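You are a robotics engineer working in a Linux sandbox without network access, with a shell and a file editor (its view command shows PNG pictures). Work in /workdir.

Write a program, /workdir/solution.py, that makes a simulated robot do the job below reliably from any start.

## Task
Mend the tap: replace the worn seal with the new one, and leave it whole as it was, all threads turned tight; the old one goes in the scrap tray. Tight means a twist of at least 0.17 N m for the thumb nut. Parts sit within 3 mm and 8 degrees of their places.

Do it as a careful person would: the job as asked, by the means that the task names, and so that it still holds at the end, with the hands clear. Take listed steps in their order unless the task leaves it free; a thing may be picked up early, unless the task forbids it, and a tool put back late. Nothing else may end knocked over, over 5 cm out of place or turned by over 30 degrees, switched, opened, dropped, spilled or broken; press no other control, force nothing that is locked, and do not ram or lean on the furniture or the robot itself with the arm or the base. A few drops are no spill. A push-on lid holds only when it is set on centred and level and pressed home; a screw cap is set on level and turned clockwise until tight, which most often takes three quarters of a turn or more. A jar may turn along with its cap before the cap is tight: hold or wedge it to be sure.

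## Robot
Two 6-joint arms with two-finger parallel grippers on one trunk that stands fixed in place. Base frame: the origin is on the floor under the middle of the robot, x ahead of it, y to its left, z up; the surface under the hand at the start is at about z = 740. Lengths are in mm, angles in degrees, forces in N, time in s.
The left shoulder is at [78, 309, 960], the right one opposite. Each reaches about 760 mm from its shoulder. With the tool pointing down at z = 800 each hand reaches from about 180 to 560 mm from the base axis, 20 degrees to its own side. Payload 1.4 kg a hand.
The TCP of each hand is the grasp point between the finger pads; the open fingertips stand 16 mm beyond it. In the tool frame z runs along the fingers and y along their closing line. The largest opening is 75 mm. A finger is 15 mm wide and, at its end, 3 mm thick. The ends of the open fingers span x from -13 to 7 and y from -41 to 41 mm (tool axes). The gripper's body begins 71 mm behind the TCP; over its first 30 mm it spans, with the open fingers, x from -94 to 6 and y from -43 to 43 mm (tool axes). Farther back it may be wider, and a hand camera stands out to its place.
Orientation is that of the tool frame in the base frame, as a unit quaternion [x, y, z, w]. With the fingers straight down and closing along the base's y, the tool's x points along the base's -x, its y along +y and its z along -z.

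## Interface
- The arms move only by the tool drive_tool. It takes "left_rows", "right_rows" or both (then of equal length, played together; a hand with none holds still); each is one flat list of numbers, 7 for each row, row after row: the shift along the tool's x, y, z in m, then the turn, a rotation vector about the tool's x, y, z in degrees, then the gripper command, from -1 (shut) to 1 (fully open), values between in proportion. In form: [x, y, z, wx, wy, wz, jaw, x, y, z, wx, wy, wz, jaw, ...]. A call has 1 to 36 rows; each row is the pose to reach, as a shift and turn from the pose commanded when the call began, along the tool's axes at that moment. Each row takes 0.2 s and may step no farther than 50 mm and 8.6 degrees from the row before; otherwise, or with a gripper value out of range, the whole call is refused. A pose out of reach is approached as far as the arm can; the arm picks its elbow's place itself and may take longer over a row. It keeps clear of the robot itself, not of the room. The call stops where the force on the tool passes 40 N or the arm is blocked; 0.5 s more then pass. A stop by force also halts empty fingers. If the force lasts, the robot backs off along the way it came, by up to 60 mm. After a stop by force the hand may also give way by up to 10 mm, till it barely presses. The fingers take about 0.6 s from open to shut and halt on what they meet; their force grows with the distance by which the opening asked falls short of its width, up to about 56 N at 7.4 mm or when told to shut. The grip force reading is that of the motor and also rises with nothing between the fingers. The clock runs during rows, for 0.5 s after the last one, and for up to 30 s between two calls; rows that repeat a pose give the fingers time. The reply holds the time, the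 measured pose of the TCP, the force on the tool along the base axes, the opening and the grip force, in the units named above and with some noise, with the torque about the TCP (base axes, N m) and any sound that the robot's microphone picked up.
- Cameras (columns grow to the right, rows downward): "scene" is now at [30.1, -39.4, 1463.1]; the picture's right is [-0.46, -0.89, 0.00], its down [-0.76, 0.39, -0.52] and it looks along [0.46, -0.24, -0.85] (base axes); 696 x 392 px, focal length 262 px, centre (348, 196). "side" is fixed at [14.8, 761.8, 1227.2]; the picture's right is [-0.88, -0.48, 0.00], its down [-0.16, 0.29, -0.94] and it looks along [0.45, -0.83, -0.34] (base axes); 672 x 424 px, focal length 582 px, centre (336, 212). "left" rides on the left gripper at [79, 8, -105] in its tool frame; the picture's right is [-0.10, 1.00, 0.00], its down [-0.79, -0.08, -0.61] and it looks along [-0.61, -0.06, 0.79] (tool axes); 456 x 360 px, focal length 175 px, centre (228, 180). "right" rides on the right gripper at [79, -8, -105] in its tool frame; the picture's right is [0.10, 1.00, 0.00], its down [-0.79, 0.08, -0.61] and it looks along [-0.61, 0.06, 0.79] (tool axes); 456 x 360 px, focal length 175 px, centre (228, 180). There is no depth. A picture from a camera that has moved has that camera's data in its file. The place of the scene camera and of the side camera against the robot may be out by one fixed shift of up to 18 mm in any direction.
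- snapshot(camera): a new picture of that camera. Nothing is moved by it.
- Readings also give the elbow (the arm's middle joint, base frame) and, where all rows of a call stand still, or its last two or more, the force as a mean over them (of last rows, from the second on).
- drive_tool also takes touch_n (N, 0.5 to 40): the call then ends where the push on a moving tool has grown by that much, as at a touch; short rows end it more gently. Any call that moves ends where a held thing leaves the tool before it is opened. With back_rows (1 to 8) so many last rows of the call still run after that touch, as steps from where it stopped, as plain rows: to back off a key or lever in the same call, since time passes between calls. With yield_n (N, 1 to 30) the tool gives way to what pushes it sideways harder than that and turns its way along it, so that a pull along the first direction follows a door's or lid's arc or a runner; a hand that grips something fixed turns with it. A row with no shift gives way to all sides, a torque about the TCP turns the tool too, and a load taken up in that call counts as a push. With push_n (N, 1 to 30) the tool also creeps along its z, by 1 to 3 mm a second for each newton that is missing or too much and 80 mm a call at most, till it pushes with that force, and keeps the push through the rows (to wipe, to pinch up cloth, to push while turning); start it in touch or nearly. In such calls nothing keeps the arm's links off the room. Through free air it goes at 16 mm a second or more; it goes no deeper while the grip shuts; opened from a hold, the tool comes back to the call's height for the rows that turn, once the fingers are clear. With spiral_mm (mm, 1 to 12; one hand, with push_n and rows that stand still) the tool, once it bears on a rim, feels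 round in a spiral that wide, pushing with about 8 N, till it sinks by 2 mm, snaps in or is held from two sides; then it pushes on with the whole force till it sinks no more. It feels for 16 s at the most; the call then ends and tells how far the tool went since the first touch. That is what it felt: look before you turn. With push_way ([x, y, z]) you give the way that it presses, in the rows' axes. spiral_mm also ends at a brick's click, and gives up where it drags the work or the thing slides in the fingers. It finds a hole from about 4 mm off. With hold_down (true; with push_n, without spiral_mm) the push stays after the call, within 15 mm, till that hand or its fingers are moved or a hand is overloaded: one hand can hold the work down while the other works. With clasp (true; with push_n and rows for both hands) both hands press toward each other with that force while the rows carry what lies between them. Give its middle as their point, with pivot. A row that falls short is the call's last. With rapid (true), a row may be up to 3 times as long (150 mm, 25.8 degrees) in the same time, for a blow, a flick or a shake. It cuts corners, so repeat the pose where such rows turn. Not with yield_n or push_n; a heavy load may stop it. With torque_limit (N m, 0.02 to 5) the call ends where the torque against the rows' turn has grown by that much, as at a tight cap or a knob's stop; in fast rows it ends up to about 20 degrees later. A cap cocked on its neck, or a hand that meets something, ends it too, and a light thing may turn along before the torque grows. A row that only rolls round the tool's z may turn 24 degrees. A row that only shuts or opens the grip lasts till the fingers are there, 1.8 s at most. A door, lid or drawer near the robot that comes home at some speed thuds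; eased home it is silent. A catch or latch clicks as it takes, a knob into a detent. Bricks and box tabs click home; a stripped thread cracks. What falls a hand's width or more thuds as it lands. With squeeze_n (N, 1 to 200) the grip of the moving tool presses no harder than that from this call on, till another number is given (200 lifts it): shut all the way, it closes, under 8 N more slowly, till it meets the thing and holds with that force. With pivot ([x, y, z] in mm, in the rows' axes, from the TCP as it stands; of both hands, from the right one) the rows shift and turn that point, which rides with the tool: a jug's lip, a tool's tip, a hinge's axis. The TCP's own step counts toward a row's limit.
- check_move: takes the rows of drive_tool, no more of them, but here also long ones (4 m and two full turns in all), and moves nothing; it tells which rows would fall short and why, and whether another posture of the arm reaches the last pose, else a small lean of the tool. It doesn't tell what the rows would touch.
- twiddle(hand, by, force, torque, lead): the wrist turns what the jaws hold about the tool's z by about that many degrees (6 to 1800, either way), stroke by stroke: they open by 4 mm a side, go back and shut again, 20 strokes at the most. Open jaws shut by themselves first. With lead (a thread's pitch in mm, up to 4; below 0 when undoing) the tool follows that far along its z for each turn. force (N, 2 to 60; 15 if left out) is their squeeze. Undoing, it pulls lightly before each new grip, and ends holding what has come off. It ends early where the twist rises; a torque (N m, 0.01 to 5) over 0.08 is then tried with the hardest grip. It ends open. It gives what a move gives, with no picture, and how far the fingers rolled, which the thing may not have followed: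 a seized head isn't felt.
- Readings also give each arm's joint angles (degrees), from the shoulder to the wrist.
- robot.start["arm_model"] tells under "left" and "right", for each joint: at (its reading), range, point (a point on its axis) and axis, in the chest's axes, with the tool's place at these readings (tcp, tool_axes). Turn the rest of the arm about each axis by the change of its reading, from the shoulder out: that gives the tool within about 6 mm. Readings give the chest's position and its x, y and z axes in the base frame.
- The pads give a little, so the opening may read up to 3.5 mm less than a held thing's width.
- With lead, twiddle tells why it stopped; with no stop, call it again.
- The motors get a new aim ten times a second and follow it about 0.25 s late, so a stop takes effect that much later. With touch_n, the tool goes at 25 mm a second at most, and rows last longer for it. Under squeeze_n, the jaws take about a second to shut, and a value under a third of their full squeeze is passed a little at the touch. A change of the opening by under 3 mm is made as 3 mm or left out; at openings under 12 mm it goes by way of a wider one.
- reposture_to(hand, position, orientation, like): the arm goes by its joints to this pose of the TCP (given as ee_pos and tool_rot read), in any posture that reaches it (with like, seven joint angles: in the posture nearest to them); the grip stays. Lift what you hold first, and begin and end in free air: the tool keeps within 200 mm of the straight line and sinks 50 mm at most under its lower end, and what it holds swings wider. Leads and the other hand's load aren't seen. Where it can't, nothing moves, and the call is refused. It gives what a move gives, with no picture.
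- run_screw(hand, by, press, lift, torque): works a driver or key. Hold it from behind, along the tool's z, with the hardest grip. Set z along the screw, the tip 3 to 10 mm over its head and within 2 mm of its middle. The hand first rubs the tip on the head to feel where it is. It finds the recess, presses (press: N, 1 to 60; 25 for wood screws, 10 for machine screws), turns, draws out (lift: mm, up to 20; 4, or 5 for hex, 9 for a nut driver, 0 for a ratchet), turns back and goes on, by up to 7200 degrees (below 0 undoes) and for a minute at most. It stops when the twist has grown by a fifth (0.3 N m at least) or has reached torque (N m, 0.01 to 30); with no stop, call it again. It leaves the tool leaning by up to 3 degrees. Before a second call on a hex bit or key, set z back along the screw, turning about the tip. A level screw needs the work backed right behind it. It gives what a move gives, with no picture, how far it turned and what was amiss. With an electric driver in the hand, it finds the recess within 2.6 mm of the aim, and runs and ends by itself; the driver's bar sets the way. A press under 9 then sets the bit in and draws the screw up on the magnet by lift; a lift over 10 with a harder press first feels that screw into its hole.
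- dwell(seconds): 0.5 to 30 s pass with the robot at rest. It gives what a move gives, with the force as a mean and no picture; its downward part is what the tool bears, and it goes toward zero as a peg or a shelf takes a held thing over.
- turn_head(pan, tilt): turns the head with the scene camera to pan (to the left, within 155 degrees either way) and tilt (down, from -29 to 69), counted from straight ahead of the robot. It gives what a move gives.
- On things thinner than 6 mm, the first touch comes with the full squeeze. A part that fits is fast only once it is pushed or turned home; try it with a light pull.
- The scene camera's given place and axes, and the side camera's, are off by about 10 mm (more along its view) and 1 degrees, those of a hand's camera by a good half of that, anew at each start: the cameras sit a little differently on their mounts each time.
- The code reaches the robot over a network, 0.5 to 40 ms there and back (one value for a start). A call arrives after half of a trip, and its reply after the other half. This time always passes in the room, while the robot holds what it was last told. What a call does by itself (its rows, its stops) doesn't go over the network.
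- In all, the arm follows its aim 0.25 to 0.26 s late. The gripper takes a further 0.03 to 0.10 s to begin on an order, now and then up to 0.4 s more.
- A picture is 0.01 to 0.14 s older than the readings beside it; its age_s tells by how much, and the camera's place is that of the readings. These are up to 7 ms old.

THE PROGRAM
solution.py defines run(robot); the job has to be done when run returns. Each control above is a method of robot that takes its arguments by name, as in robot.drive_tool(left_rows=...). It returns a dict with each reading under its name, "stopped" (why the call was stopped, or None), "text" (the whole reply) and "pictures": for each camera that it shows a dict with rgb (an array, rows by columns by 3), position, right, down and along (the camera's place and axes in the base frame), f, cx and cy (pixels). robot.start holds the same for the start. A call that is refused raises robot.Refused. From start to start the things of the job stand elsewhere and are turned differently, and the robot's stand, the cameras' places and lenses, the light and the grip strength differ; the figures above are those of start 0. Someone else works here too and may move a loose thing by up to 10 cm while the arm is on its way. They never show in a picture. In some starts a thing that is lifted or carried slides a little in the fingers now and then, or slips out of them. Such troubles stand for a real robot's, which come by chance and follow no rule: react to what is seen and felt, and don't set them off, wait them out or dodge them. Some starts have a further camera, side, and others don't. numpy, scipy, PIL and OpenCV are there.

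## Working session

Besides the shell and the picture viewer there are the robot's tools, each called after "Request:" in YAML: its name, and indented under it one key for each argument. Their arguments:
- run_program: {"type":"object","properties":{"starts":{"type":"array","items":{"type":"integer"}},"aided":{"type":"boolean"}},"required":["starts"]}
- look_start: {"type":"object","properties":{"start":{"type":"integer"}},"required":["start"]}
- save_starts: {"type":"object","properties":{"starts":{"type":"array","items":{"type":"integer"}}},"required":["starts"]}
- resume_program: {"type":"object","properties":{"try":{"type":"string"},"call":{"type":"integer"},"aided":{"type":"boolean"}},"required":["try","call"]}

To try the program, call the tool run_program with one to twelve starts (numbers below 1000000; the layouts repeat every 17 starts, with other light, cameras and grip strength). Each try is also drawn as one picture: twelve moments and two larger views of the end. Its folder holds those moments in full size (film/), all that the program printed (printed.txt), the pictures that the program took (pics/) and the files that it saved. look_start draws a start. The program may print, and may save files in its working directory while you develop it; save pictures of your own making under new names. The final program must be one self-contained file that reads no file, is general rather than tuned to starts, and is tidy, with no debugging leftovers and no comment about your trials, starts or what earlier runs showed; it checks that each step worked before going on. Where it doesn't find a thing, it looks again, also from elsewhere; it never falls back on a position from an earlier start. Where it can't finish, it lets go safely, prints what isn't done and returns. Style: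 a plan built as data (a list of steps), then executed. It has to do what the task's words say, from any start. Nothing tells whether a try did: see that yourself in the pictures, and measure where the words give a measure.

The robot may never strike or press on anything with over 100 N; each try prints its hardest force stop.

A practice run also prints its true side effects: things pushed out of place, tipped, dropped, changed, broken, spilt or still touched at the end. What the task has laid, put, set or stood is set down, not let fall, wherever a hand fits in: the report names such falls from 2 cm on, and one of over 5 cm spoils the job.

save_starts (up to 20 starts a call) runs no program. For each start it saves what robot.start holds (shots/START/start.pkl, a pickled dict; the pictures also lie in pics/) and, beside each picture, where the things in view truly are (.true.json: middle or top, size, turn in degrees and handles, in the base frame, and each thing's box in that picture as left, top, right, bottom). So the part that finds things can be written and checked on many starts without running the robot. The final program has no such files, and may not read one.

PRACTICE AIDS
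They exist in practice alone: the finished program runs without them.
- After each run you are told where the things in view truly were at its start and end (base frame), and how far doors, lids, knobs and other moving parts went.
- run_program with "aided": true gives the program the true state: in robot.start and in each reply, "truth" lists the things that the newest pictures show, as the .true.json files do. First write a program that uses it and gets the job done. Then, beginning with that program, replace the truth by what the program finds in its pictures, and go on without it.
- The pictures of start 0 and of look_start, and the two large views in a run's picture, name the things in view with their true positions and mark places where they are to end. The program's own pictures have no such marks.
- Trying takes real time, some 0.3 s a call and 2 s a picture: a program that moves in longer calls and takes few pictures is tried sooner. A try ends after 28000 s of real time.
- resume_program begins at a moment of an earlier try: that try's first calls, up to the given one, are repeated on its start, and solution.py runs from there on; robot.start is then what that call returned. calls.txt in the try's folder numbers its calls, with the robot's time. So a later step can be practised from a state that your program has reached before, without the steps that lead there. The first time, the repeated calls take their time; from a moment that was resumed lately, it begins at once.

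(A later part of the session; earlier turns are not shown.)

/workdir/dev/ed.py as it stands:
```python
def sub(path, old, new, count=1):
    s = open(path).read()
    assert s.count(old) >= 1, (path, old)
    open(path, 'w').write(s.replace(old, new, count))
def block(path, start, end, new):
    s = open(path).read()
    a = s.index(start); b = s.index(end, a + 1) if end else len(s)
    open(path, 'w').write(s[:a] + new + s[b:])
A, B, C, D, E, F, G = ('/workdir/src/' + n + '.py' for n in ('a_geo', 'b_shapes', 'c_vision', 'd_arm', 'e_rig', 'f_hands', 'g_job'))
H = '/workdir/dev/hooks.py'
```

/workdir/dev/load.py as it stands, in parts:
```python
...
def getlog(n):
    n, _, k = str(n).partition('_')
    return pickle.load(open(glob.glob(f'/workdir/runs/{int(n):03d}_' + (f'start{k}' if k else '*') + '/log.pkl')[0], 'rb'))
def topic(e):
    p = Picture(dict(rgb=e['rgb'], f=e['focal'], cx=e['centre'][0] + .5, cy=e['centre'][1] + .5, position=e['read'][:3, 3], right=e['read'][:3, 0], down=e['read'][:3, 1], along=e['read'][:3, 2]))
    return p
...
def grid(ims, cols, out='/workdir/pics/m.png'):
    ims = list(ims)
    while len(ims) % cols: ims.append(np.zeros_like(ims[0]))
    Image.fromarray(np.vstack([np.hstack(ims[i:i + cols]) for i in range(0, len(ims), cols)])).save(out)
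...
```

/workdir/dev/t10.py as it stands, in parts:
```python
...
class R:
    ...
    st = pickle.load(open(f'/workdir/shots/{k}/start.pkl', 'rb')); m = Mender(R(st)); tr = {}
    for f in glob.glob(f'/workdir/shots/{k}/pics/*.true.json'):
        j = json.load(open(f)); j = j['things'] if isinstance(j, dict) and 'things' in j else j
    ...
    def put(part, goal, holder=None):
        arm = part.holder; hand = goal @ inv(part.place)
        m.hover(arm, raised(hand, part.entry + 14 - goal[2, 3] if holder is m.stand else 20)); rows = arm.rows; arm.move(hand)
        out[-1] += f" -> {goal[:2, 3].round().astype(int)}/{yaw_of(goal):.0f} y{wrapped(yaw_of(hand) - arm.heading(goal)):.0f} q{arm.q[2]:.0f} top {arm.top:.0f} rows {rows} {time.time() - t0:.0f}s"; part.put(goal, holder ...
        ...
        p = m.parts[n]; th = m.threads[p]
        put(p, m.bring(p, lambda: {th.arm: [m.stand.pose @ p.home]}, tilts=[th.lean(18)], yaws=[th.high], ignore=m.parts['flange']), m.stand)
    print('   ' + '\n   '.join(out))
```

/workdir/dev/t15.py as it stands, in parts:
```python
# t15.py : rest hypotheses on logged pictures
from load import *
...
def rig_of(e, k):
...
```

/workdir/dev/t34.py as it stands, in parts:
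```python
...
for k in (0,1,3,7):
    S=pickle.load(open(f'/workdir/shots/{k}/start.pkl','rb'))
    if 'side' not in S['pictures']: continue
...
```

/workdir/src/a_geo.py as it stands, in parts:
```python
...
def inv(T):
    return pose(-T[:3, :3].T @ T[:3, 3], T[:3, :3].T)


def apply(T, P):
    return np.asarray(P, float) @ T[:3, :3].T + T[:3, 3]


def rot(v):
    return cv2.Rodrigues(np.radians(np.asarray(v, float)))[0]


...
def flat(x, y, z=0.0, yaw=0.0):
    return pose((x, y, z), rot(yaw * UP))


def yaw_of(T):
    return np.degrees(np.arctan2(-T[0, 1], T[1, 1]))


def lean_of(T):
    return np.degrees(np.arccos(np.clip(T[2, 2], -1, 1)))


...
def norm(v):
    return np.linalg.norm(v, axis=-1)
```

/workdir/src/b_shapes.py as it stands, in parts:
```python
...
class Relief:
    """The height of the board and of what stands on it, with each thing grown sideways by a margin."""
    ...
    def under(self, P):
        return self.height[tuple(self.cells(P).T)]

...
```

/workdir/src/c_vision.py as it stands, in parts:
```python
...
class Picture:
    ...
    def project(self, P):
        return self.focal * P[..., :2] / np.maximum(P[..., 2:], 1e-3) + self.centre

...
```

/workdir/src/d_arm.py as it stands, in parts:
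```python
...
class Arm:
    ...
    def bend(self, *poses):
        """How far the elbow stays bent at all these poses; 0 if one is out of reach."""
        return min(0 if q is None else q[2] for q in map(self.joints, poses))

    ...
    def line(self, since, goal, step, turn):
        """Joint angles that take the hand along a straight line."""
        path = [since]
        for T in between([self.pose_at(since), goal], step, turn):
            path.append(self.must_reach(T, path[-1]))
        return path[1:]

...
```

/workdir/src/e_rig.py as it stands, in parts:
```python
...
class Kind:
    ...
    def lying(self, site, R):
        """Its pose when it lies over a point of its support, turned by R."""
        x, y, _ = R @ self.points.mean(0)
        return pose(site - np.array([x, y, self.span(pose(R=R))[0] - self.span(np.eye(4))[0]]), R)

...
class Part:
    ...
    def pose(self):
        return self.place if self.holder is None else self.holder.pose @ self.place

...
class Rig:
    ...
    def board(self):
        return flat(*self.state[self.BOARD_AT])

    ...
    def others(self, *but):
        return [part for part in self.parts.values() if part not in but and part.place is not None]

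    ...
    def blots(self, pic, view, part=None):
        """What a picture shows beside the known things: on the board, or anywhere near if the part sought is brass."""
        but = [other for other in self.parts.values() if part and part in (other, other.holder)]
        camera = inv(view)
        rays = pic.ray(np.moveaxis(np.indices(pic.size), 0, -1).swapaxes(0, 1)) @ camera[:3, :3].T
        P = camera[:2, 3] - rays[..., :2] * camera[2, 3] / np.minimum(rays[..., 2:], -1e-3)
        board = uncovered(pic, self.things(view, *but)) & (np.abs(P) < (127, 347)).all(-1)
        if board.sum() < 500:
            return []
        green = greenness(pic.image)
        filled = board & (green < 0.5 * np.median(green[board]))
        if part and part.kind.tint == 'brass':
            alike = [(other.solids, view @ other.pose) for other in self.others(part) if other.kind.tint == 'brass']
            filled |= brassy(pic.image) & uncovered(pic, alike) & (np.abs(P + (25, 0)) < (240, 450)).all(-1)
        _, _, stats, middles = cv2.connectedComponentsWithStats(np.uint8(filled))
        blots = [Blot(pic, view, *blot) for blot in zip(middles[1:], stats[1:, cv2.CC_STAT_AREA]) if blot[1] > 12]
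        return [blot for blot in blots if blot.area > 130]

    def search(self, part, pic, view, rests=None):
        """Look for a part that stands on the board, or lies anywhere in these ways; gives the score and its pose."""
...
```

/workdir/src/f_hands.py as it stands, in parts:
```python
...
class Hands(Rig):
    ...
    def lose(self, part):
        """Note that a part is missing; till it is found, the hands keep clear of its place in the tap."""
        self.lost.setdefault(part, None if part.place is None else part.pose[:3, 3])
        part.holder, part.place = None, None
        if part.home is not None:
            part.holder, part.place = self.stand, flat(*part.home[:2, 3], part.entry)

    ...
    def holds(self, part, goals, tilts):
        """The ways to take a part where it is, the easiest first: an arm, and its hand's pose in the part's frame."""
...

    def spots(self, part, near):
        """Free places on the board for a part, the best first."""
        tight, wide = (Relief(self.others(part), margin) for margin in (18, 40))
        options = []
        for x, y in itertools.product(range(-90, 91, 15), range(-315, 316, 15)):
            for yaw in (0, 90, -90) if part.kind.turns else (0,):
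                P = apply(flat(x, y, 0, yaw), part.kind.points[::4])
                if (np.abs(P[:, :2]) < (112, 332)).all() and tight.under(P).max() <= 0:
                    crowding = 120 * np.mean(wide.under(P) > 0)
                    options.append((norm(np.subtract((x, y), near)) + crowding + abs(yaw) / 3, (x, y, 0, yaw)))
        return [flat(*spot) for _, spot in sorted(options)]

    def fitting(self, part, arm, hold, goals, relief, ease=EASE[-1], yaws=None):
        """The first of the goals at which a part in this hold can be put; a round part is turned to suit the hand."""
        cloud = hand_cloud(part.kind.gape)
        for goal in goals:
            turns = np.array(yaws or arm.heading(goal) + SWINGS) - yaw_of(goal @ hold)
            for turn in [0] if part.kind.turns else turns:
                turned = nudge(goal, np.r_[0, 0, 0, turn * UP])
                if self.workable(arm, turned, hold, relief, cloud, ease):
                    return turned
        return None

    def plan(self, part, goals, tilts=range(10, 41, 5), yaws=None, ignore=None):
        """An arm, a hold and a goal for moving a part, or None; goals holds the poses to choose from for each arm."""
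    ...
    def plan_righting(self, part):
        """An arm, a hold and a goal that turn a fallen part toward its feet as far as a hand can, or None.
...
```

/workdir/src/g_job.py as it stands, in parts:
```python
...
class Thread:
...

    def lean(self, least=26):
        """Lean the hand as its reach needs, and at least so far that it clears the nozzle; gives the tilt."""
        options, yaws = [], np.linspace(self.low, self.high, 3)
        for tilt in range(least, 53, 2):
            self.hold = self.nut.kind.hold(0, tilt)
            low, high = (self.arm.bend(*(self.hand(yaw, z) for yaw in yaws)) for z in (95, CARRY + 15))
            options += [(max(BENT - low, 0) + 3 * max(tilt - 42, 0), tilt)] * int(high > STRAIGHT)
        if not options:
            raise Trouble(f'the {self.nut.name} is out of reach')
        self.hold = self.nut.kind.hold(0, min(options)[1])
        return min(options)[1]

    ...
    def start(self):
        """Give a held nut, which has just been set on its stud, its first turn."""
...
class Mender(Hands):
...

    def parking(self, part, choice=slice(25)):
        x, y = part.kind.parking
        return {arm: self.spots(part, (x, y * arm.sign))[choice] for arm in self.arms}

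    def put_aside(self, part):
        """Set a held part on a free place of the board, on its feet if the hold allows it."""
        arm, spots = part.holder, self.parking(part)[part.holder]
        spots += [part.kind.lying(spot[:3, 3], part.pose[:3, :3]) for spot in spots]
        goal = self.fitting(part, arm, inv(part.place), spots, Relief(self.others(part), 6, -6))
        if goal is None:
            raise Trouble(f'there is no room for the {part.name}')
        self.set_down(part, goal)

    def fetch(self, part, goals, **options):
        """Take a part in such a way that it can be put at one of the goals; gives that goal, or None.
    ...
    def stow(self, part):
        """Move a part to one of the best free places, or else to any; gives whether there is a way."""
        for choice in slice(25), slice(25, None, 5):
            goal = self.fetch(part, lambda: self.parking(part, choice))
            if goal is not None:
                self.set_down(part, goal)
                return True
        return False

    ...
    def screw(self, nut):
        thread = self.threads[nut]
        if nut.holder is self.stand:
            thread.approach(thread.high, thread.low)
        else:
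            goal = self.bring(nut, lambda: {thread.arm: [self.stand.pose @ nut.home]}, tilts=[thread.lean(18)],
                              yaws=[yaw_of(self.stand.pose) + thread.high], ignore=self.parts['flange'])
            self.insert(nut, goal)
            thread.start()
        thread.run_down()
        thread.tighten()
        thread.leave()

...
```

```bash
cd /workdir; n=$(grep -n "not where it was" runs/024_start69/printed.txt | head -1 | cut -d: -f1); sed -n "$((n-14)),$((n+1))p" runs/024_start69/printed.txt | cut -c1-180; echo; n=$(grep -n "^screw the left" runs/024_start72/printed.txt | head -1 | cut -d: -f1); sed -n "$((n-62)),$((n+14))p" runs/024_start72/printed.txt | cut -c1-170
```

```text
[592 1115s]    grip 34.0 33.5 0.0 shift [-0.2  0.1 -0.1]
[593 1115s] look#125 l jump [-0.2  0.4  0.3] b1.00/50 s0.87/276 f0.94/157 l1.00/59 stand [ 1.  -0.9  0.4]
[593 1115s]    left nut [ 0.7 45.  93.6] [0.  0.  0.4] moved [ 0. -0.  0.] score 1.0 true-est [-1.7  1.  -0.6] yaw 55 tilt 0
[594 1118s]    move l [  0.  45. 142.] miss [ 0.1 -0.   4.7 -0.1 -0.3  0. ] F [-0.5  1.1 -4.4] load 0.0 q3 96
[594 1118s] ===== 10 screw right nut real 2509
[594 1118s] PLAN right nut ('right', 'yaw', 34, 'tilt', 34, 'goal', array([  1.36, -46.95,  93.  ]), -10, 'hand yaw', 82)
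[595 1123s]    move l [-176.  278.  222.] miss [ 0.7  0.9  3.4  0.2 -0.4 -0.4] F [6.2 0.3 3. ] load 0.0 q3 110
[596 1130s]    move r [ -92. -181.   85.] miss [-1.5  0.1 -2.8 -0.2  0.5  0. ] F [ 1.6 -0.6  2.9] load 0.0 q3 126
[597 1130s] look#126 r jump [ 1.2 -0.7 -0.8] b0.96/142 s0.81/289 f0.47/30 l0.00/0 stand [ 0.8 -0.7  0.4]
[597 1130s]    right nut [ -90.9 -183.4   -0.1] [ -0.    0.  -57.7] moved [ 1.4 -2.5 -0.1] score 0.94 true-est [-0.1  3.4  0.1] yaw -27 tilt 0
[598 1132s]    move r [ -91. -183.   30.] miss [-0.5 -0.3 -1.1 -0.2  0.3  0.1] F [-0.5  0.8  2.3] load 0.0 q3 130
[599 1132s] look#127 r jump [ 0.2 -0.5 -1. ] b0.85/114 s0.72/204 b0.86/115 s0.73/205 b0.86/115 s0.72/206 f0.00/0 l0.00/0 stand [ 0.7 -0.6  0.4]
[599 1132s] SEARCH scan right nut (array([ -25.5, -156.8,    0. ]), 'lean', 0, 'to', 0) 0.75 true-est [0.5 3.8 0. ] yaw -23 tilt 0
[599 1132s]    right nut [ -90.6 -183.3   -0.1] [ -0.    0.  -57.7] moved [0.3 0.1 0. ] score 0.01 true-est [65.6 30.3  0.1] yaw -23 tilt 0
screw the right nut: the right nut is not where it was
[600 1138s]    move r [ -91. -184.  178.] miss [ 0.9  0.3  3.2  0.5 -0.6  0. ] F [-0.7  0.7 -4.5] load 0.0 q3 113

[373 770s]    move l [ -9.   2. 102.] miss [-0.3  0.1 -2.8  0.   0.  -0. ] F [ 0.  -0.3 -3.3] load 0.0 q3 76
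[374 770s] look#77 l jump [0.8 0.  0.4] b0.97/69 s0.93/284 stand [-2.4  1.4  2.3]
[374 770s]    body [-2.3  2.2 50.2] [-0.1  0.   2.5] moved [ 0.1  0.9 -0.5] score 0.93 true-est [-0.9 -0.  -0.3] yaw 2 tilt 0
[374 770s] ===== 8 mount flange real 1650
[374 770s] PLAN flange ('left', 'yaw', 8, 'tilt', 20, 'goal', array([-2.36,  1.38, 84.  ]), 2, 'hand yaw', 11)
[375 772s]    move l [ -8.   2. 140.] miss [-0.5  0.2 -2.3  0.1  0.2 -0. ] F [-0.9  0.9 -3.1] load 0.0 q3 69
[376 778s]    move l [ 74. 270.  86.] miss [-0.5 -0.9 -2.4 -0.1  0.3  0.1] F [-0.7 -1.5  2.3] load 0.0 q3 71
[377 778s] look#78 l jump [ 1.4 -4.1  0.9] b1.00/47 s0.00/5 stand [-2.3  1.4  2.3]
[377 778s]    flange [ 73.8 270.1   0.3] [0.1 0.  0.1] moved [ 0.1 -0.1  0.2] score 0.91 true-est [-0.8 -1.1 -0.3] yaw 0 tilt 0
[378 780s]    move l [ 74. 270.  72.] miss [ 0.9 -0.9 -0.3  0.1 -0.3 -0.3] F [ 1.5 -0.2  2.4] load 0.0 q3 73
[379 780s] look#79 l jump [-0.6 -0.1 -0.3] b1.00/46 s0.00/0 stand [-2.3  1.4  2.3]
[379 780s]    flange [ 73.6 269.9   0.7] [ 0.1 -0.  -0.1] moved [-0.2 -0.2  0.3] score 0.89 true-est [-0.6 -0.8 -0.7] yaw 0 tilt 0
[380 782s]    move l [ 74. 270.  43.] miss [-0.5 -0.2 -0.1 -0.  -0.  -0.2] F [ 0.8 -0.6  2.2] load 0.0 q3 76
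[381 782s] look#80 l jump [-0.6 -0.1 -0.1] b1.00/41 s0.00/0 stand [-2.3  1.4  2.3]
[381 782s]    flange [ 73.2 269.6   0.8] [ 0.1 -0.   0.1] moved [-0.4 -0.3  0.2] score 0.9 true-est [-0.2 -0.6 -0.8] yaw 0 tilt 0
[382 783s]    settle True 1 from [-2.1 -0.3 -0.5] to [-0.2 -0.   0.3 -0.   0.2 -0.3]
[384 786s]    settle True 2 from [1.2 0.2 4.3] to [ 0.1 -0.  -0.1 -0.1  0.1 -0.3]
[386 788s]    grip 0 17.4 57.9 shift [-0.  -0.   0.3]
[387 788s] look#81 l jump [-0.2  0.  -0.4] b1.00/43 s0.00/0 stand [-2.3  1.4  2.3]
[387 788s]    flange [ 73.6 269.7   0.8] [0.1 0.2 0.1] moved [0.6 0.2 0. ] score 0.91 true-est [-0.6 -0.7 -0.8] yaw 0 tilt 0
[388 790s]    move l [ 73. 270.  59.] miss [-1.2 -0.2 -3.6 -0.1  0.5 -0. ] F [-0.4 -0.8 -7.6] load 3.0 q3 74
[389 791s]    move l [ 73. 270.  63.] miss [-1.7 -0.2 -5.4 -0.1  0.5 -0. ] F [-0.5  0.7 -7.3] load 3.0 q3 74
[390 791s] look#82 l jump [-0.5 -0.1  0. ] b1.00/35 s0.00/0 stand [-2.3  1.4  2.3]
[390 791s]    flange [ 70.9 269.3  19.4] [0.  1.  0.1] moved [-0.1 -0.   0. ] score 0.92 true-est [-0.4 -0.3 -0.4] yaw 0 tilt 1
[391 794s]    move l [ 71. 269. 157.] miss [ 0.4  0.1  1.8  0.  -0.3 -0. ] F [-1.5  0.1 -7.7] load 3.0 q3 58
[392 799s]    move l [ -3.   1. 156.] miss [-2.1 -0.5  1.  -0.1  0.1  0.2] F [ 0.2 -0.1 -1.1] load 3.0 q3 73
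[393 799s] look#83 l jump [-1.  -2.  -0.9] b1.00/60 s0.97/228 stand [-2.2  1.4  2.3]
[393 799s]    flange [ -5.4  -1.3 118.1] [-0.1 -0.2  2.2] moved [ 0.2 -0.  -0. ] score 0.93 true-est [-0.5  0.2 -0.1] yaw 2 tilt 0
[394 801s]    settle True 1 from [-4.  -2.3 10.1] to [ 0.1 -0.7  1.9  1.   0.1  0.1]
[395 801s] look#84 l jump [ 0.1 -0.2  0.2] b1.00/58 s0.88/230 stand [-2.1  1.4  2.3]
[395 801s]    flange [ -1.1   0.1 110.1] [ 0.7 -0.6  2.4] moved [ 0.1  0.  -0. ] score 0.96 true-est [-0.6  0.3 -0.1] yaw 3 tilt 1
[400 807s]    settle True 5 from [ 0.2 -0.9  2. ] to [ 0.  -0.6 -0.5  1.1  0.1 -0.2]
[401 808s]    DIP 12.5 [ -1.4   0.7 -11.1   0.7   1.3   0. ] F [-3.8  2.8 -2.1]
[402 808s] look#85 l jump [ 0.1  0.1 -0.2] b1.00/59 s0.93/225 stand [-2.   1.4  2.4]
[402 808s]    flange [-3.3  1.6 96.2] [1.6 0.7 2.1] moved [0.1 0.  0. ] score 0.98 true-est [-0.1  0.2 -0.2] yaw 2 tilt 2
[403 810s]    move l [ -2.   1. 124.] miss [ 0.   0.2  0.6  0.1 -0.2  0. ] F [ 5.6 -4.4 -3.3] load 3.0 q3 77
[404 812s]    move l [ -2.   1. 120.] miss [-1.1  0.5  2.2 -0.   0.1 -0. ] F [-1.2 -0.9  4.1] load 0 q3 77
[405 813s]    move l [ -2.   1. 120.] miss [-1.6  0.5  1.9  0.   0.2 -0. ] F [-0.9 -0.4  7.1] load -3 q3 77
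[406 813s] look#86 l jump [0.6 0.4 0.5] b1.00/59 s0.89/246 stand [-1.9  1.5  2.4]
[406 813s]    flange [-2.9  2.3 84.4] [-0.1 -0.1  2.4] moved [ 0.1 -0.   0. ] score 0.95 true-est [-0.  -0.4  0.6] yaw 3 tilt 0
[408 815s]    grip 42 42.5 0.1 shift [ 0.2 -0.1  0. ]
[409 817s]    move l [ -3.   2. 160.] miss [ 3.1 -1.6  4.7 -0.5 -0.9  0. ] F [-1.1  0.8 -3.2] load 0.0 q3 70
[410 817s] look#87 l jump [0.  0.1 0.5] b1.00/81 s0.86/238 f0.92/201 stand [-1.8  1.5  2.4]
[410 817s]    flange [-2.7  2.1 84.7] [ 0.  -0.   2.6] moved [-0.9  0.6 -0. ] score 0.92 true-est [-1.3 -0.1 -0.7] yaw 3 tilt 0
[410 817s] ===== 9 screw left nut real 1747
[410 817s] PLAN left nut ('left', 'yaw', -4, 'tilt', 18, 'goal', array([-3.69, 47.46, 93.  ]), 15, 'hand yaw', 10)
[411 819s]    move l [  0.   1. 175.] miss [ 1.3 -0.6  3.5 -0.3 -0.7 -0. ] F [ 2.2 -1.2 -3. ] load 0.0 q3 68
[412 825s]    move l [-84. 171.  84.] miss [ 0.5  2.4  0.   0.3 -0.2  0. ] F [ 0.2 -0.7  2.6] load 0.0 q3 120
[413 825s] look#88 l jump [-0.4  3.1  2.2] b0.99/102 s0.97/312 f0.94/138 stand [-1.9  1.2  2.4]
[413 825s]    left nut [-83.8 172.4   0. ] [ 0.  0. -0.] moved [0.5 1.1 0. ] score 0.97 true-est [-0.2 -1.4 -0. ] yaw 74 tilt 0
[414 827s]    move l [-84. 172.  30.] miss [-1.3 -0.6 -1.  -0.1  0.2  0.1] F [-0.8  1.5  3.3] load 0.0 q3 125
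[415 827s] look#89 l jump [-0.6  0.4 -1.6] b0.99/83 s0.95/260 f0.92/48 stand [-1.9  0.9  2.4]
[415 827s]    left nut [-84.1 172.6   0.1] [-0. -0. -0.] moved [-0.2  0.2  0. ] score 0.84 true-est [ 0.1 -1.6 -0.1] yaw 74 tilt 0
[416 829s]    move l [-84. 173.  17.] miss [ 0.3 -0.8 -0.1 -0.1 -0.2 -0.2] F [1.2 0.  3.5] load 0.0 q3 125
[417 829s] look#90 l jump [-0.2 -0.2 -0.4] b0.97/63 s0.94/241 f0.89/45 stand [-2.   0.8  2.4]
[417 829s]    left nut [-84.4 172.6   0.2] [-0. -0. -0.] moved [-0.3 -0.   0.1] score 0.95 true-est [ 0.4 -1.6 -0.2] yaw 74 tilt 0
[421 834s]    settle True 4 from [-2.  -0.8 -0.8] to [ 0.9 -0.  -0.3  0.2 -0.1 -0.1]
[423 836s]    settle True 2 from [ 3.4 -0.2  3.8] to [ 0.2  0.  -1.   0.2  0.1 -0.1]
[425 838s]    grip 0 23.3 40.1 shift [ 0.2 -0.   0. ]
[426 838s] look#91 l jump [-0.2 -0.2 -0. ] b0.98/58 s0.91/250 f0.98/45 stand [-2.   0.6  2.3]
[426 838s]    left nut [-84.5 172.4   0.2] [-0.1 -0.2  0. ] moved [ 0.1 -0.1  0. ] score 0.98 true-est [ 0.5 -1.4 -0.2] yaw 73 tilt 0
   STOPPED 427 stopped in row 7 (left hand): the held thing left the tool; the commanded pose is now the measured one
screw the left nut: the left hand was stopped: stopped in row 7 (left hand): the held thing left the tool; the commanded pose is now the measured one
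[428 844s]    move l [-80. 172. 173.] miss [ 0.5 -0.   1.5 -0.  -0.4  0. ] F [ 1.1  0.7 -3. ] load 0.0 q3 106
[430 849s]    move l [-80. 172.  83.] miss [ 2.  -0.1  1.4 -0.  -0.4 -0.1] F [-5.8  0.8  1.6] load 0.0 q3 103
[431 849s] look#92 l jump [-0.4 -0.7  1.4] b0.96/98 s0.97/237 f0.93/107 l0.00/0 stand [-2.1  0.4  2.3]
[431 849s]    left nut [-4.  46.3 93. ] [0.  0.  2.3] moved [-0. -0.  0.] score 0.0 true-est [-79.  128.7 -93. ] yaw 70 tilt 0
[431 849s]    left nut [ -4.   46.3 100. ] [0.  0.  2.3] moved [-0.  0.  0.] score 0.0 true-est [ -79.   128.7 -100. ] yaw 70 tilt 0
[431 849s]    left nut [   0.6 -266.6    3.9] [-0.  0. -0.] moved [ 0. -0. -0.] score 0.0 true-est [-166.6   46.6  -15.9] yaw -74 tilt 0
[431 849s] SEARCH find left nut (array([-83.5, 176.4,   0. ]), 'lean', 0, 'to', 0) 0.92 true-est [ 0.5 -1.4  0. ] yaw 70 tilt 0
[432 854s]    move l [-83. 176.  83.] miss [-1.7 -0.9 -0.5  0.2  0.5 -0. ] F [ 6.8 -1.4 -0.2] load 0.0 q3 105
[433 854s] look#93 l jump [ 1.1 -2.8  1.2] b1.00/61 s0.97/210 f0.80/55 stand [-2.1  0.3  2.3]
[434 859s]    move l [-83. 176.  83.] miss [ 0.6  0.6  0.1  0.  -0.2  0.1] F [ 5.  -0.2 -0.2] load 0.0 q3 105
[435 859s] look#94 l jump [ 0.4  4.8 -0.4] b1.00/99 s0.96/113 f0.00/0 stand [-2.2  0.4  2.3]
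[436 863s]    move l [-83. 176.  83.] miss [ 1.  -1.2 -0.3 -0.2 -0.2 -0.2] F [-4.3 -0.3  1.5] load 0.0 q3 104
[437 863s] look#95 l jump [-0.6 -2.2  0.2] b0.90/94 s0.98/236 f0.92/105 stand [-2.2  0.1  2.3]
[437 863s] SEARCH identify left nut (array([-83.7, 175.9,   0. ]), 'lean', 0, 'to', 0) 0.98 true-est [ 0.7 -0.9  0. ] yaw 70 tilt 0
```

```bash
cd /workdir/dev; sed -i 's/def lean(self, least=26)/def lean(self, least=28)/; s/thread.lean(18)/thread.lean(22)/' ../src/g_job.py; sed -i 's/th.lean(18)/th.lean(22)/' t10.py; cat > t39.py <<'EOF'
from t15 import *
def show(r,p): return r and (r[0].side,'yaw',round(yaw_of(p.pose@r[1])),'tilt',round(180-lean_of(p.pose@r[1])),'goal',r[2][:3,3].round(),round(yaw_of(r[2])),'lean',round(lean_of(r[2])))
log=getlog('24_85')
for i,e in enumerate(log):
    if i>15 and (e['side']=='scene' or i<32):
        m=rig_of(e,85); p=m.parts['left nut']; m.lose(p); t0=time.time()
        s,T=m.search(p,topic(e),e['view'],p.kind.rests); print(i,e['side'],round(s,2),T is not None and (T[:3,3].round(),round(lean_of(T))),f'{time.time()-t0:.0f}s')
print([ (t['name'],t['centre'],t.get('size'),t.get('tilt')) for t in log[0]['truth']]); print([(t['centre'],t['tilt'],t['yaw']) for t in log[-1]['truth'] if 'nut' in t['name']])
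m=rig_of(log[-1],85); p=m.parts['left nut']
for x in (150,170,190):
  for rest in p.kind.rests:
    p.put(p.kind.lying(np.array([x,211,-12.]),rot((0,0,40))@rot(rest)),None); t0=time.time()
    print(x,rest,show(m.plan_righting(p) if p.tipped else m.plan(p,m.parking(p)),p),f'{time.time()-t0:.0f}s')
log=getlog('24_94'); m=rig_of(log[-1],94); p=m.parts['body']
for c in slice(25),slice(25,None,5): t0=time.time(); print('94',show(m.plan(p,m.parking(p,c)),p),f'{time.time()-t0:.0f}s')
log=getlog('24_68'); m=rig_of(log[63],68); p=m.parts['right nut']; print(p.pose[:3,3],lean_of(p.pose)); t0=time.time(); print('68',show(m.plan_righting(p),p),f'{time.time()-t0:.0f}s')
log=getlog('24_75'); m=rig_of(log[86],75); p=m.parts['left nut']; print(p.pose[:3,3]); print('75',show(m.plan(p,m.parking(p)),p))
EOF
python3 t39.py
```

```text
16 left 0.0 False 1s
17 scene 0.8 (array([182., 217.,   4.]), 39) 2s
18 left 0.78 (array([191., 204.,  -8.]), 39) 2s
19 left 0.93 (array([197., 217.,   0.]), 90) 2s
20 right 0.0 False 1s
21 right 0.47 (array([-226.,    1.,   -8.]), 39) 2s
22 right 0.0 False 2s
23 left 0.65 (array([201., 216.,   0.]), 90) 2s
24 left 0.92 (array([198., 218.,   0.]), 90) 2s
25 right 0.0 False 0s
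26 right 0.78 (array([184., 203.,   0.]), 90) 2s
27 right 0.0 False 2s
28 left 0.0 False 0s
29 scene 0.79 (array([190., 219.,  -8.]), 39) 2s
30 left 0.9 (array([190., 204.,  -8.]), 39) 2s
31 left 0.72 (array([192., 205.,  -8.]), 39) 2s
41 scene 0.81 (array([189., 219.,  -8.]), 39) 2s
53 scene 0.79 (array([190., 219.,  -8.]), 39) 2s
68 scene 0.79 (array([190., 219.,  -8.]), 39) 2sTraceback (most recent call last):
  File "/workdir/dev/t39.py", line 8, in <module>
    print([ (t['name'],t['centre'],t.get('size'),t.get('tilt')) for t in log[0]['truth']]); print([(t['centre'],t['tilt'],t['yaw']) for t in log[-1]['truth'] if 'nut' in t['name']])
                       ~^^^^^^^^^^
KeyError: 'centre'
```

```bash
cd /workdir/dev; sed -i "s/t\['name'\],t\['centre'\],t.get/t['name'],t.get('centre'),t.get/; s/if i>15 and/if False and/" t39.py; python3 t39.py
```

```text
[('new seal', [360.0, 120.0, 758.0], [36.0, 36.0, 12.0], 0), ('valve body', [467.0, -66.0, 819.0], [144.0, 58.0, 34.0], 0), ('nozzle flange', [472.0, -50.0, 865.0], [112.0, 46.0, 59.0], 0), ('thumb nut', [472.0, -4.0, 853.0], [25.0, 25.0, 16.0], 0), ('thumb nut', [472.0, -96.0, 853.0], [25.0, 25.0, 16.0], 0), ('tap scrap', None, [104.0, 84.0], None), ('scrap tray', [472.0, -315.0, 766.0], [110.0, 90.0, 28.0], 0), ('tap stand', [472.0, -50.0, 804.0], [150.0, 110.0, 104.0], 0), ('blue work t-shirt', [655.0, 518.0, 784.0], None, None), ('green parts board', [472.0, -50.0, 746.0], [700.0, 260.0, 12.0], 0)]
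[([662.0, 161.0, 753.0], 90, -60.0), ([472.0, -96.0, 853.0], 0, -89.0)]
150 (0, 0, 0) ('left', 'yaw', 1, 'tilt', 30, 'goal', array([-45., 180.,   0.]), 14, 'lean', 0) 0s
150 (0, 39, 0) ('left', 'yaw', 18, 'tilt', 38, 'goal', array([-60., 220.,   4.]), 91, 'lean', 39) 2s
150 (0, 90, 0) ('left', 'yaw', 18, 'tilt', 38, 'goal', array([-60., 217.,  12.]), 91, 'lean', 90) 2s
150 (0, 180, 0) ('left', 'yaw', -5, 'tilt', 38, 'goal', array([-57., 233.,  15.]), 82, 'lean', 104) 2s
170 (0, 0, 0) ('left', 'yaw', 2, 'tilt', 40, 'goal', array([-45., 180.,   0.]), 14, 'lean', 0) 0s
170 (0, 39, 0) ('left', 'yaw', -5, 'tilt', 38, 'goal', array([-58., 220.,   4.]), 113, 'lean', 39) 2s
170 (0, 90, 0) None 2s
170 (0, 180, 0) ('left', 'yaw', -5, 'tilt', 38, 'goal', array([-57., 233.,  15.]), 82, 'lean', 104) 2s
190 (0, 0, 0) None 0s
190 (0, 39, 0) None 2s
190 (0, 90, 0) None 2s
190 (0, 180, 0) None 2s
94 None 0s
94 None 0s
[-174.08 -308.63    3.99] 179.9949379470339
68 ('right', 'yaw', 57, 'tilt', 38, 'goal', array([ -91., -187.,   15.]), 77, 'lean', 104) 3s
[27.59 97.37  0.01]
75 ('left', 'yaw', -88, 'tilt', 35, 'goal', array([-90., 180.,   0.]), 64, 'lean', 0)
```

```bash
cd /workdir/dev; cat > t40.py <<'EOF'
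from t15 import *
import json
log=getlog('24_94'); m=rig_of(log[-1],94); p=m.parts['body']
print({k:(q.pose[:3,3].round(),round(yaw_of(q.pose))) for k,q in m.parts.items()}, m.state[12:])
g=m.parking(p); H=list(m.holds(p,g,range(10,41,5))); print([(a.side,round(yaw_of(h)),round(180-lean_of(h)),round(a.bend(p.pose@h))) for a,h in H]); print(len(m.spots(p,(0,145))), [(s[:2,3].astype(int).tolist(),round(yaw_of(s))) for s in m.spots(p,(0,145))])
ims=[]
for k in range(17):
    st = pickle.load(open(f'/workdir/shots/{k}/start.pkl', 'rb')); tr={}
    for f in glob.glob(f'/workdir/shots/{k}/pics/*.true.json'):
        j = json.load(open(f)); j = j['things'] if isinstance(j, dict) and 'things' in j else j
        for t in j: tr[t['name']] = t
    c = np.array(tr['green parts board']['centre']); pic=Picture(st['pictures']['scene']); im=pic.rgb.copy()
    for x,col in ((130,(255,255,0)),(230,(255,0,255))):
        uv=pic.project(apply(inv(pic.read),[(c[0]+x,c[1]+y,740) for y in (-350,350)])); cv2.line(im,tuple(map(int,uv[0])),tuple(map(int,uv[1])),col,1)
    u=pic.project(apply(inv(pic.read),(c[0]+200,c[1],740))).astype(int)
    im=cv2.copyMakeBorder(im,150,150,150,150,cv2.BORDER_CONSTANT)[u[1]+150-70:u[1]+150+70,u[0]+150-100:u[0]+150+100]; im=cv2.resize(im,None,fx=1.5,fy=1.5); cv2.putText(im,str(k),(4,14),0,.5,(255,255,0)); ims.append(im)
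grid(ims,5)
EOF
python3 t40.py
```

```text
{'stand': (array([-0., -1.,  0.]), -1), 'tray': (array([  -2., -267.,    0.]), 1), 'new seal': (array([ 42., 227.,   0.]), 0), 'worn seal': (array([-0., -1., 46.]), -1), 'body': (array([-0., -1., 50.]), -1), 'flange': (array([-33., 225.,   0.]), 0), 'left nut': (array([-39., 114.,   0.]), 0), 'right nut': (array([ -57., -138.,    0.]), 0)} [504.46 106.85 747.37   1.27  -0.23  -0.76  -0.77]
[('left', -90, 20, 70), ('left', -90, 15, 66), ('left', -90, 25, 73), ('left', -90, 10, 62), ('left', -90, 30, 77), ('left', -90, 35, 79), ('left', -90, 40, 82), ('left', -90, 20, 70), ('left', -90, 15, 66), ('left', -90, 25, 73), ('left', -90, 10, 62), ('left', -90, 30, 77), ('left', -90, 35, 79), ('left', -90, 40, 82)]
1 [([45, -135], -90)]
```

View /workdir/pics/m.png

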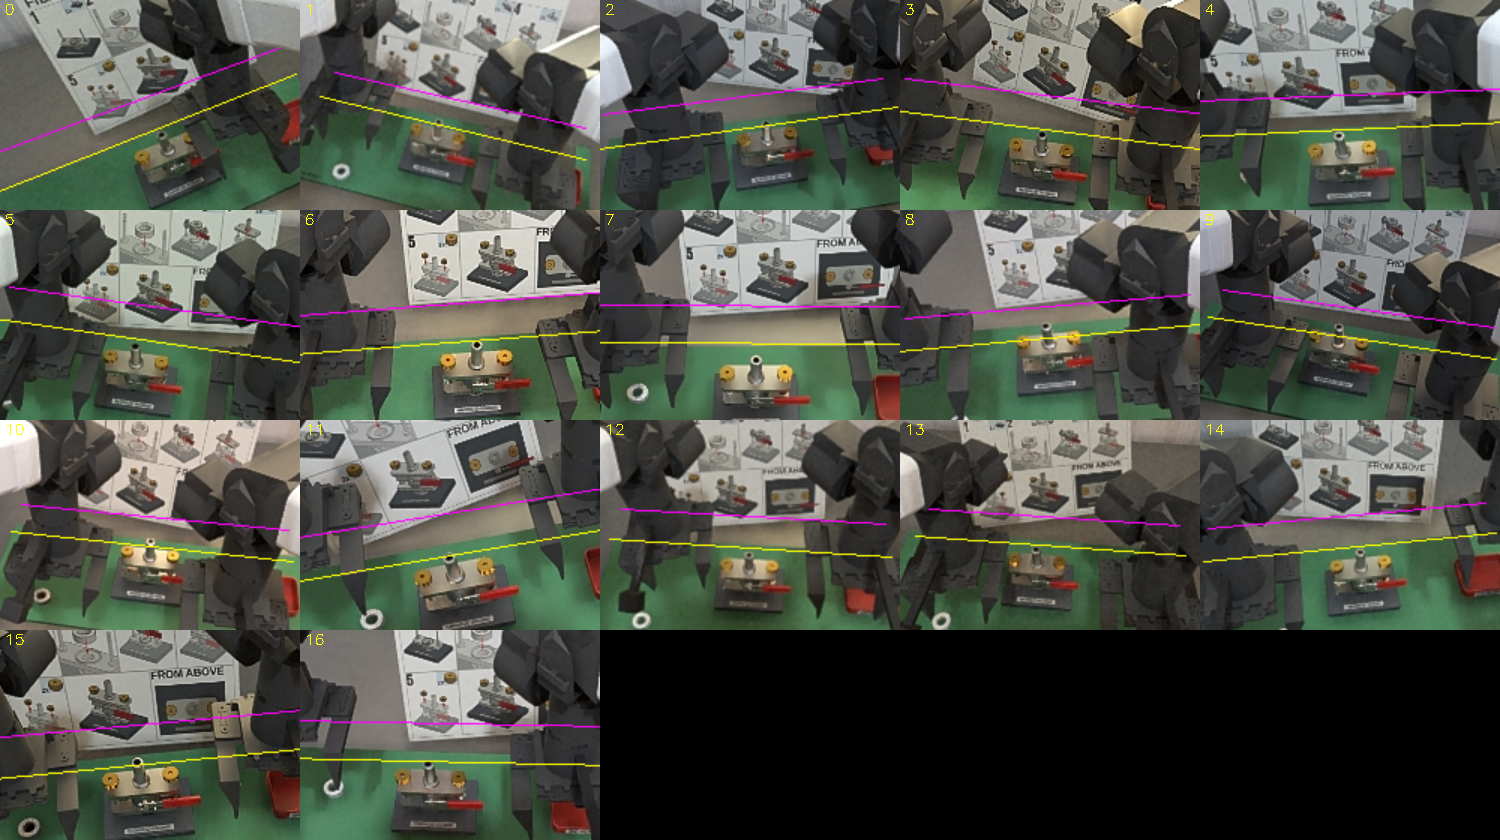

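```bash
cd /workdir/dev; cat > e6.py <<'EOF'
from ed import *
sub(E, "(np.abs(P + (25, 0)) < (240, 450))", "(np.abs(P + (45, 0)) < (220, 450))")
block(F, '    def spots(self', '    def fitting(self', '''    def spots(self, part, near, margin=18):
        """Places on the board that leave a margin round a part, the best first."""
        tight, wide = Relief(self.others(part), margin), Relief(self.others(part), 40)
        options = []
        for x, y in itertools.product(range(-90, 91, 15), range(-315, 316, 15)):
            for yaw in (0, 90, -90) if part.kind.turns else (0,):
                P = apply(flat(x, y, 0, yaw), part.kind.points[::4])
                if (np.abs(P[:, :2]) + margin < (130, 350)).all() and tight.under(P).max() <= 0:
                    crowding = 120 * np.mean(wide.under(P) > 0)
                    options.append((norm(np.subtract((x, y), near)) + crowding + abs(yaw) / 3, (x, y, 0, yaw)))
        return [flat(*spot) for _, spot in sorted(options)]

''')
block(G, '    def parking(self', '    def put_aside(self', '''    def parking(self, part, anywhere=False):
        """For each arm, the best places to put a part aside, or else a choice from all over the board."""
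        x, y = part.kind.parking
        spots = {arm: self.spots(part, (x, y * arm.sign), 6 if anywhere else 18) for arm in self.arms}
        return {arm: some[::len(some) // 80 + 1] if anywhere else some[:25] for arm, some in spots.items()}

''')
sub(G, '''        for choice in slice(25), slice(25, None, 5):
            goal = self.fetch(part, lambda: self.parking(part, choice))''', '''        for anywhere in False, True:
            goal = self.fetch(part, lambda: self.parking(part, anywhere))''')
EOF
python3 e6.py; sed -i 's/for c in slice(25),slice(25,None,5)/for c in False,True/' t39.py; python3 t39.py | grep ^94; cat moved.py; for r in 022 023 024; do python3 moved.py $r; done 2>&1 | cut -c1-220 | head -60
```

```text
94 None 0s
94 ('left', 'yaw', -91, 'tilt', 20, 'goal', array([ 15., 150.,   0.]), 90, 'lean', 0) 0s
# moved.py NNN : parts believed to rest on the board whose true place differs by over 12 mm
from load import *
TRUE = {'left nut': 'thumb nut', 'right nut': 'thumb nut', 'flange': 'nozzle flange', 'body': 'valve body', 'stand': 'tap stand', 'tray': 'scrap tray'}
MID = {'body': (-5.5, -16, 17), 'flange': (0, 0, 29), 'stand': (0, 0, 52), 'tray': (0, 0, 14)}
for f in sorted(glob.glob(f'/workdir/runs/{sys.argv[1]}_*/log.pkl')):
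    log = pickle.load(open(f, 'rb')); b = None; last = {}; told = set()
    for i, e in enumerate(log):
        tr = e['truth'] or []
        b = next((np.array(t['centre']) + (0, 0, 6) for t in tr if t['name'] == 'green parts board'), b)
        for k, T in e['parts'].items():
            c = [t for t in tr if t['name'] == TRUE.get(k, k)]
            if not c or b is None or T[2, 3] > 5 or ('nut' in k and len(c) < 2): continue
            t = min(c, key=lambda t: norm(np.array(t['centre']) - b - apply(T, MID.get(k, (0, 0, 7)))))
            d = np.array(t['centre']) - b - apply(T, MID.get(k, (0, 0, 7)))
            if norm(d) > 12 and k not in told: told.add(k); print(f.split('/')[3], k, 'look', i, 'n', e['n'], e['tag'], 'by', d.round(0), 'tilt', t['tilt'], 'last right at', last.get(k))
            if norm(d) < 12: last[k] = (i, e['n'], e['tag']); told.discard(k)
022_start34 left nut look 49 n 261 mount new seal by [71. 13.  1.] tilt 0 last right at (48, 258, 'scrap worn seal')
022_start42 new seal look 7 n 16 cal by [67. -9. -1.] tilt 0 last right at (6, 14, 'survey None')
022_start43 body look 59 n 361 mount new seal by [ 62. -17.  -0.] tilt 0 last right at (58, 357, 'scrap worn seal')
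022_start50 left nut look 13 n 54 unscrew left nut by [ -2. 232.  90.] tilt 0 last right at None
023_start55 stand look 32 n 241 unscrew right nut by [ -53. -106.    0.] tilt 0 last right at (31, 239, 'unscrew right nut')
023_start59 left nut look 16 n 109 unscrew left nut by [ -6. 222.  90.] tilt 0 last right at None
023_start59 left nut look 27 n 143 unscrew left nut by [  3. 220.  90.] tilt 0 last right at (19, 115, 'unscrew left nut')
023_start60 tray look 29 n 214 unscrew right nut by [  1. -24.   0.] tilt 0 last right at (28, 209, 'unscrew right nut')
023_start60 right nut look 29 n 214 unscrew right nut by [-27.  24.   1.] tilt 90 last right at None
024_start68 left nut look 17 n 114 unscrew left nut by [ 13. 217.  90.] tilt 0 last right at None
024_start68 left nut look 28 n 151 unscrew left nut by [ -1. 219.  90.] tilt 0 last right at (19, 119, 'unscrew left nut')
024_start69 right nut look 26 n 196 unscrew right nut by [66. 38. -1.] tilt 39 last right at None
024_start69 right nut look 127 n 599 screw right nut by [66. 30.  1.] tilt 0 last right at (126, 597, 'screw right nut')
024_start71 left nut look 16 n 109 unscrew left nut by [ -5. 219.  90.] tilt 0 last right at None
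024_start71 right nut look 54 n 290 unscrew right nut by [-68. 135.  -3.] tilt 0 last right at None
024_start72 left nut look 16 n 101 unscrew left nut by [  0. 222.  90.] tilt 0 last right at None
024_start72 right nut look 27 n 195 unscrew right nut by [-179.   49.  -15.] tilt 0 last right at None
024_start72 left nut look 92 n 431 screw left nut by [-167.   47.  -15.] tilt 0 last right at (91, 426, 'screw left nut')
024_start75 left nut look 16 n 106 unscrew left nut by [ -4. 221.  90.] tilt 0 last right at None
024_start75 right nut look 27 n 193 unscrew right nut by [-19. 120.  -3.] tilt 0 last right at None
024_start76 left nut look 16 n 104 unscrew left nut by [ -3. 216.  90.] tilt 0 last right at None
024_start76 right nut look 27 n 203 unscrew right nut by [-57. 142.  -3.] tilt 0 last right at None
024_start77 left nut look 18 n 113 unscrew left nut by [  0. 221.  90.] tilt 0 last right at None
024_start77 right nut look 31 n 222 unscrew right nut by [-73. 141.   2.] tilt 90 last right at None
024_start78 left nut look 16 n 106 unscrew left nut by [  1. 215.  90.] tilt 0 last right at None
024_start78 right nut look 28 n 205 unscrew right nut by [-90. 124.   2.] tilt 90 last right at None
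024_start78 body look 54 n 292 take_off body by [-57. 158.  -4.] tilt 0 last right at None
024_start78 body look 90 n 429 mount body by [-30. 153.  -4.] tilt 0 last right at (89, 425, 'mount new seal')
024_start78 right nut look 132 n 629 screw right nut by [ -3. 312.  90.] tilt 0 last right at (131, 626, 'screw right nut')
024_start78 right nut look 138 n 643 screw right nut by [ -3. 312.  90.] tilt 0 last right at (137, 640, 'screw right nut')
024_start78 right nut look 152 n 684 screw right nut by [-91. 151.  -3.] tilt 180 last right at (151, 681, 'screw right nut')
024_start78 right nut look 158 n 699 screw right nut by [-90. 149.  -3.] tilt 180 last right at (157, 696, 'screw right nut')
024_start78 right nut look 164 n 713 screw right nut by [-79. 149.  -3.] tilt 180 last right at (163, 710, 'screw right nut')
024_start79 left nut look 16 n 94 unscrew left nut by [ -5. 216.  90.] tilt 0 last right at None
024_start79 right nut look 27 n 180 unscrew right nut by [  2. 170.  -3.] tilt 180 last right at None
024_start79 flange look 56 n 277 mount new seal by [16. 70. -0.] tilt 0 last right at (55, 273, 'scrap worn seal')
024_start79 right nut look 102 n 481 screw right nut by [ 16. 170.  -3.] tilt 180 last right at (101, 478, 'screw right nut')
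024_start84 left nut look 16 n 102 unscrew left nut by [  0. 223.  90.] tilt 0 last right at None
024_start84 right nut look 27 n 198 unscrew right nut by [-84. 123.  -3.] tilt 0 last right at None
024_start84 flange look 56 n 294 mount new seal by [-55.  13.  -0.] tilt 0 last right at (55, 290, 'scrap worn seal')
024_start85 left nut look 16 n 105 unscrew left nut by [ -4. 229.  90.] tilt 0 last right at None
024_start94 left nut look 16 n 95 unscrew left nut by [  2. 221.  90.] tilt 0 last right at None
024_start94 right nut look 27 n 194 unscrew right nut by [-65. 127.  -3.] tilt 0 last right at None
```

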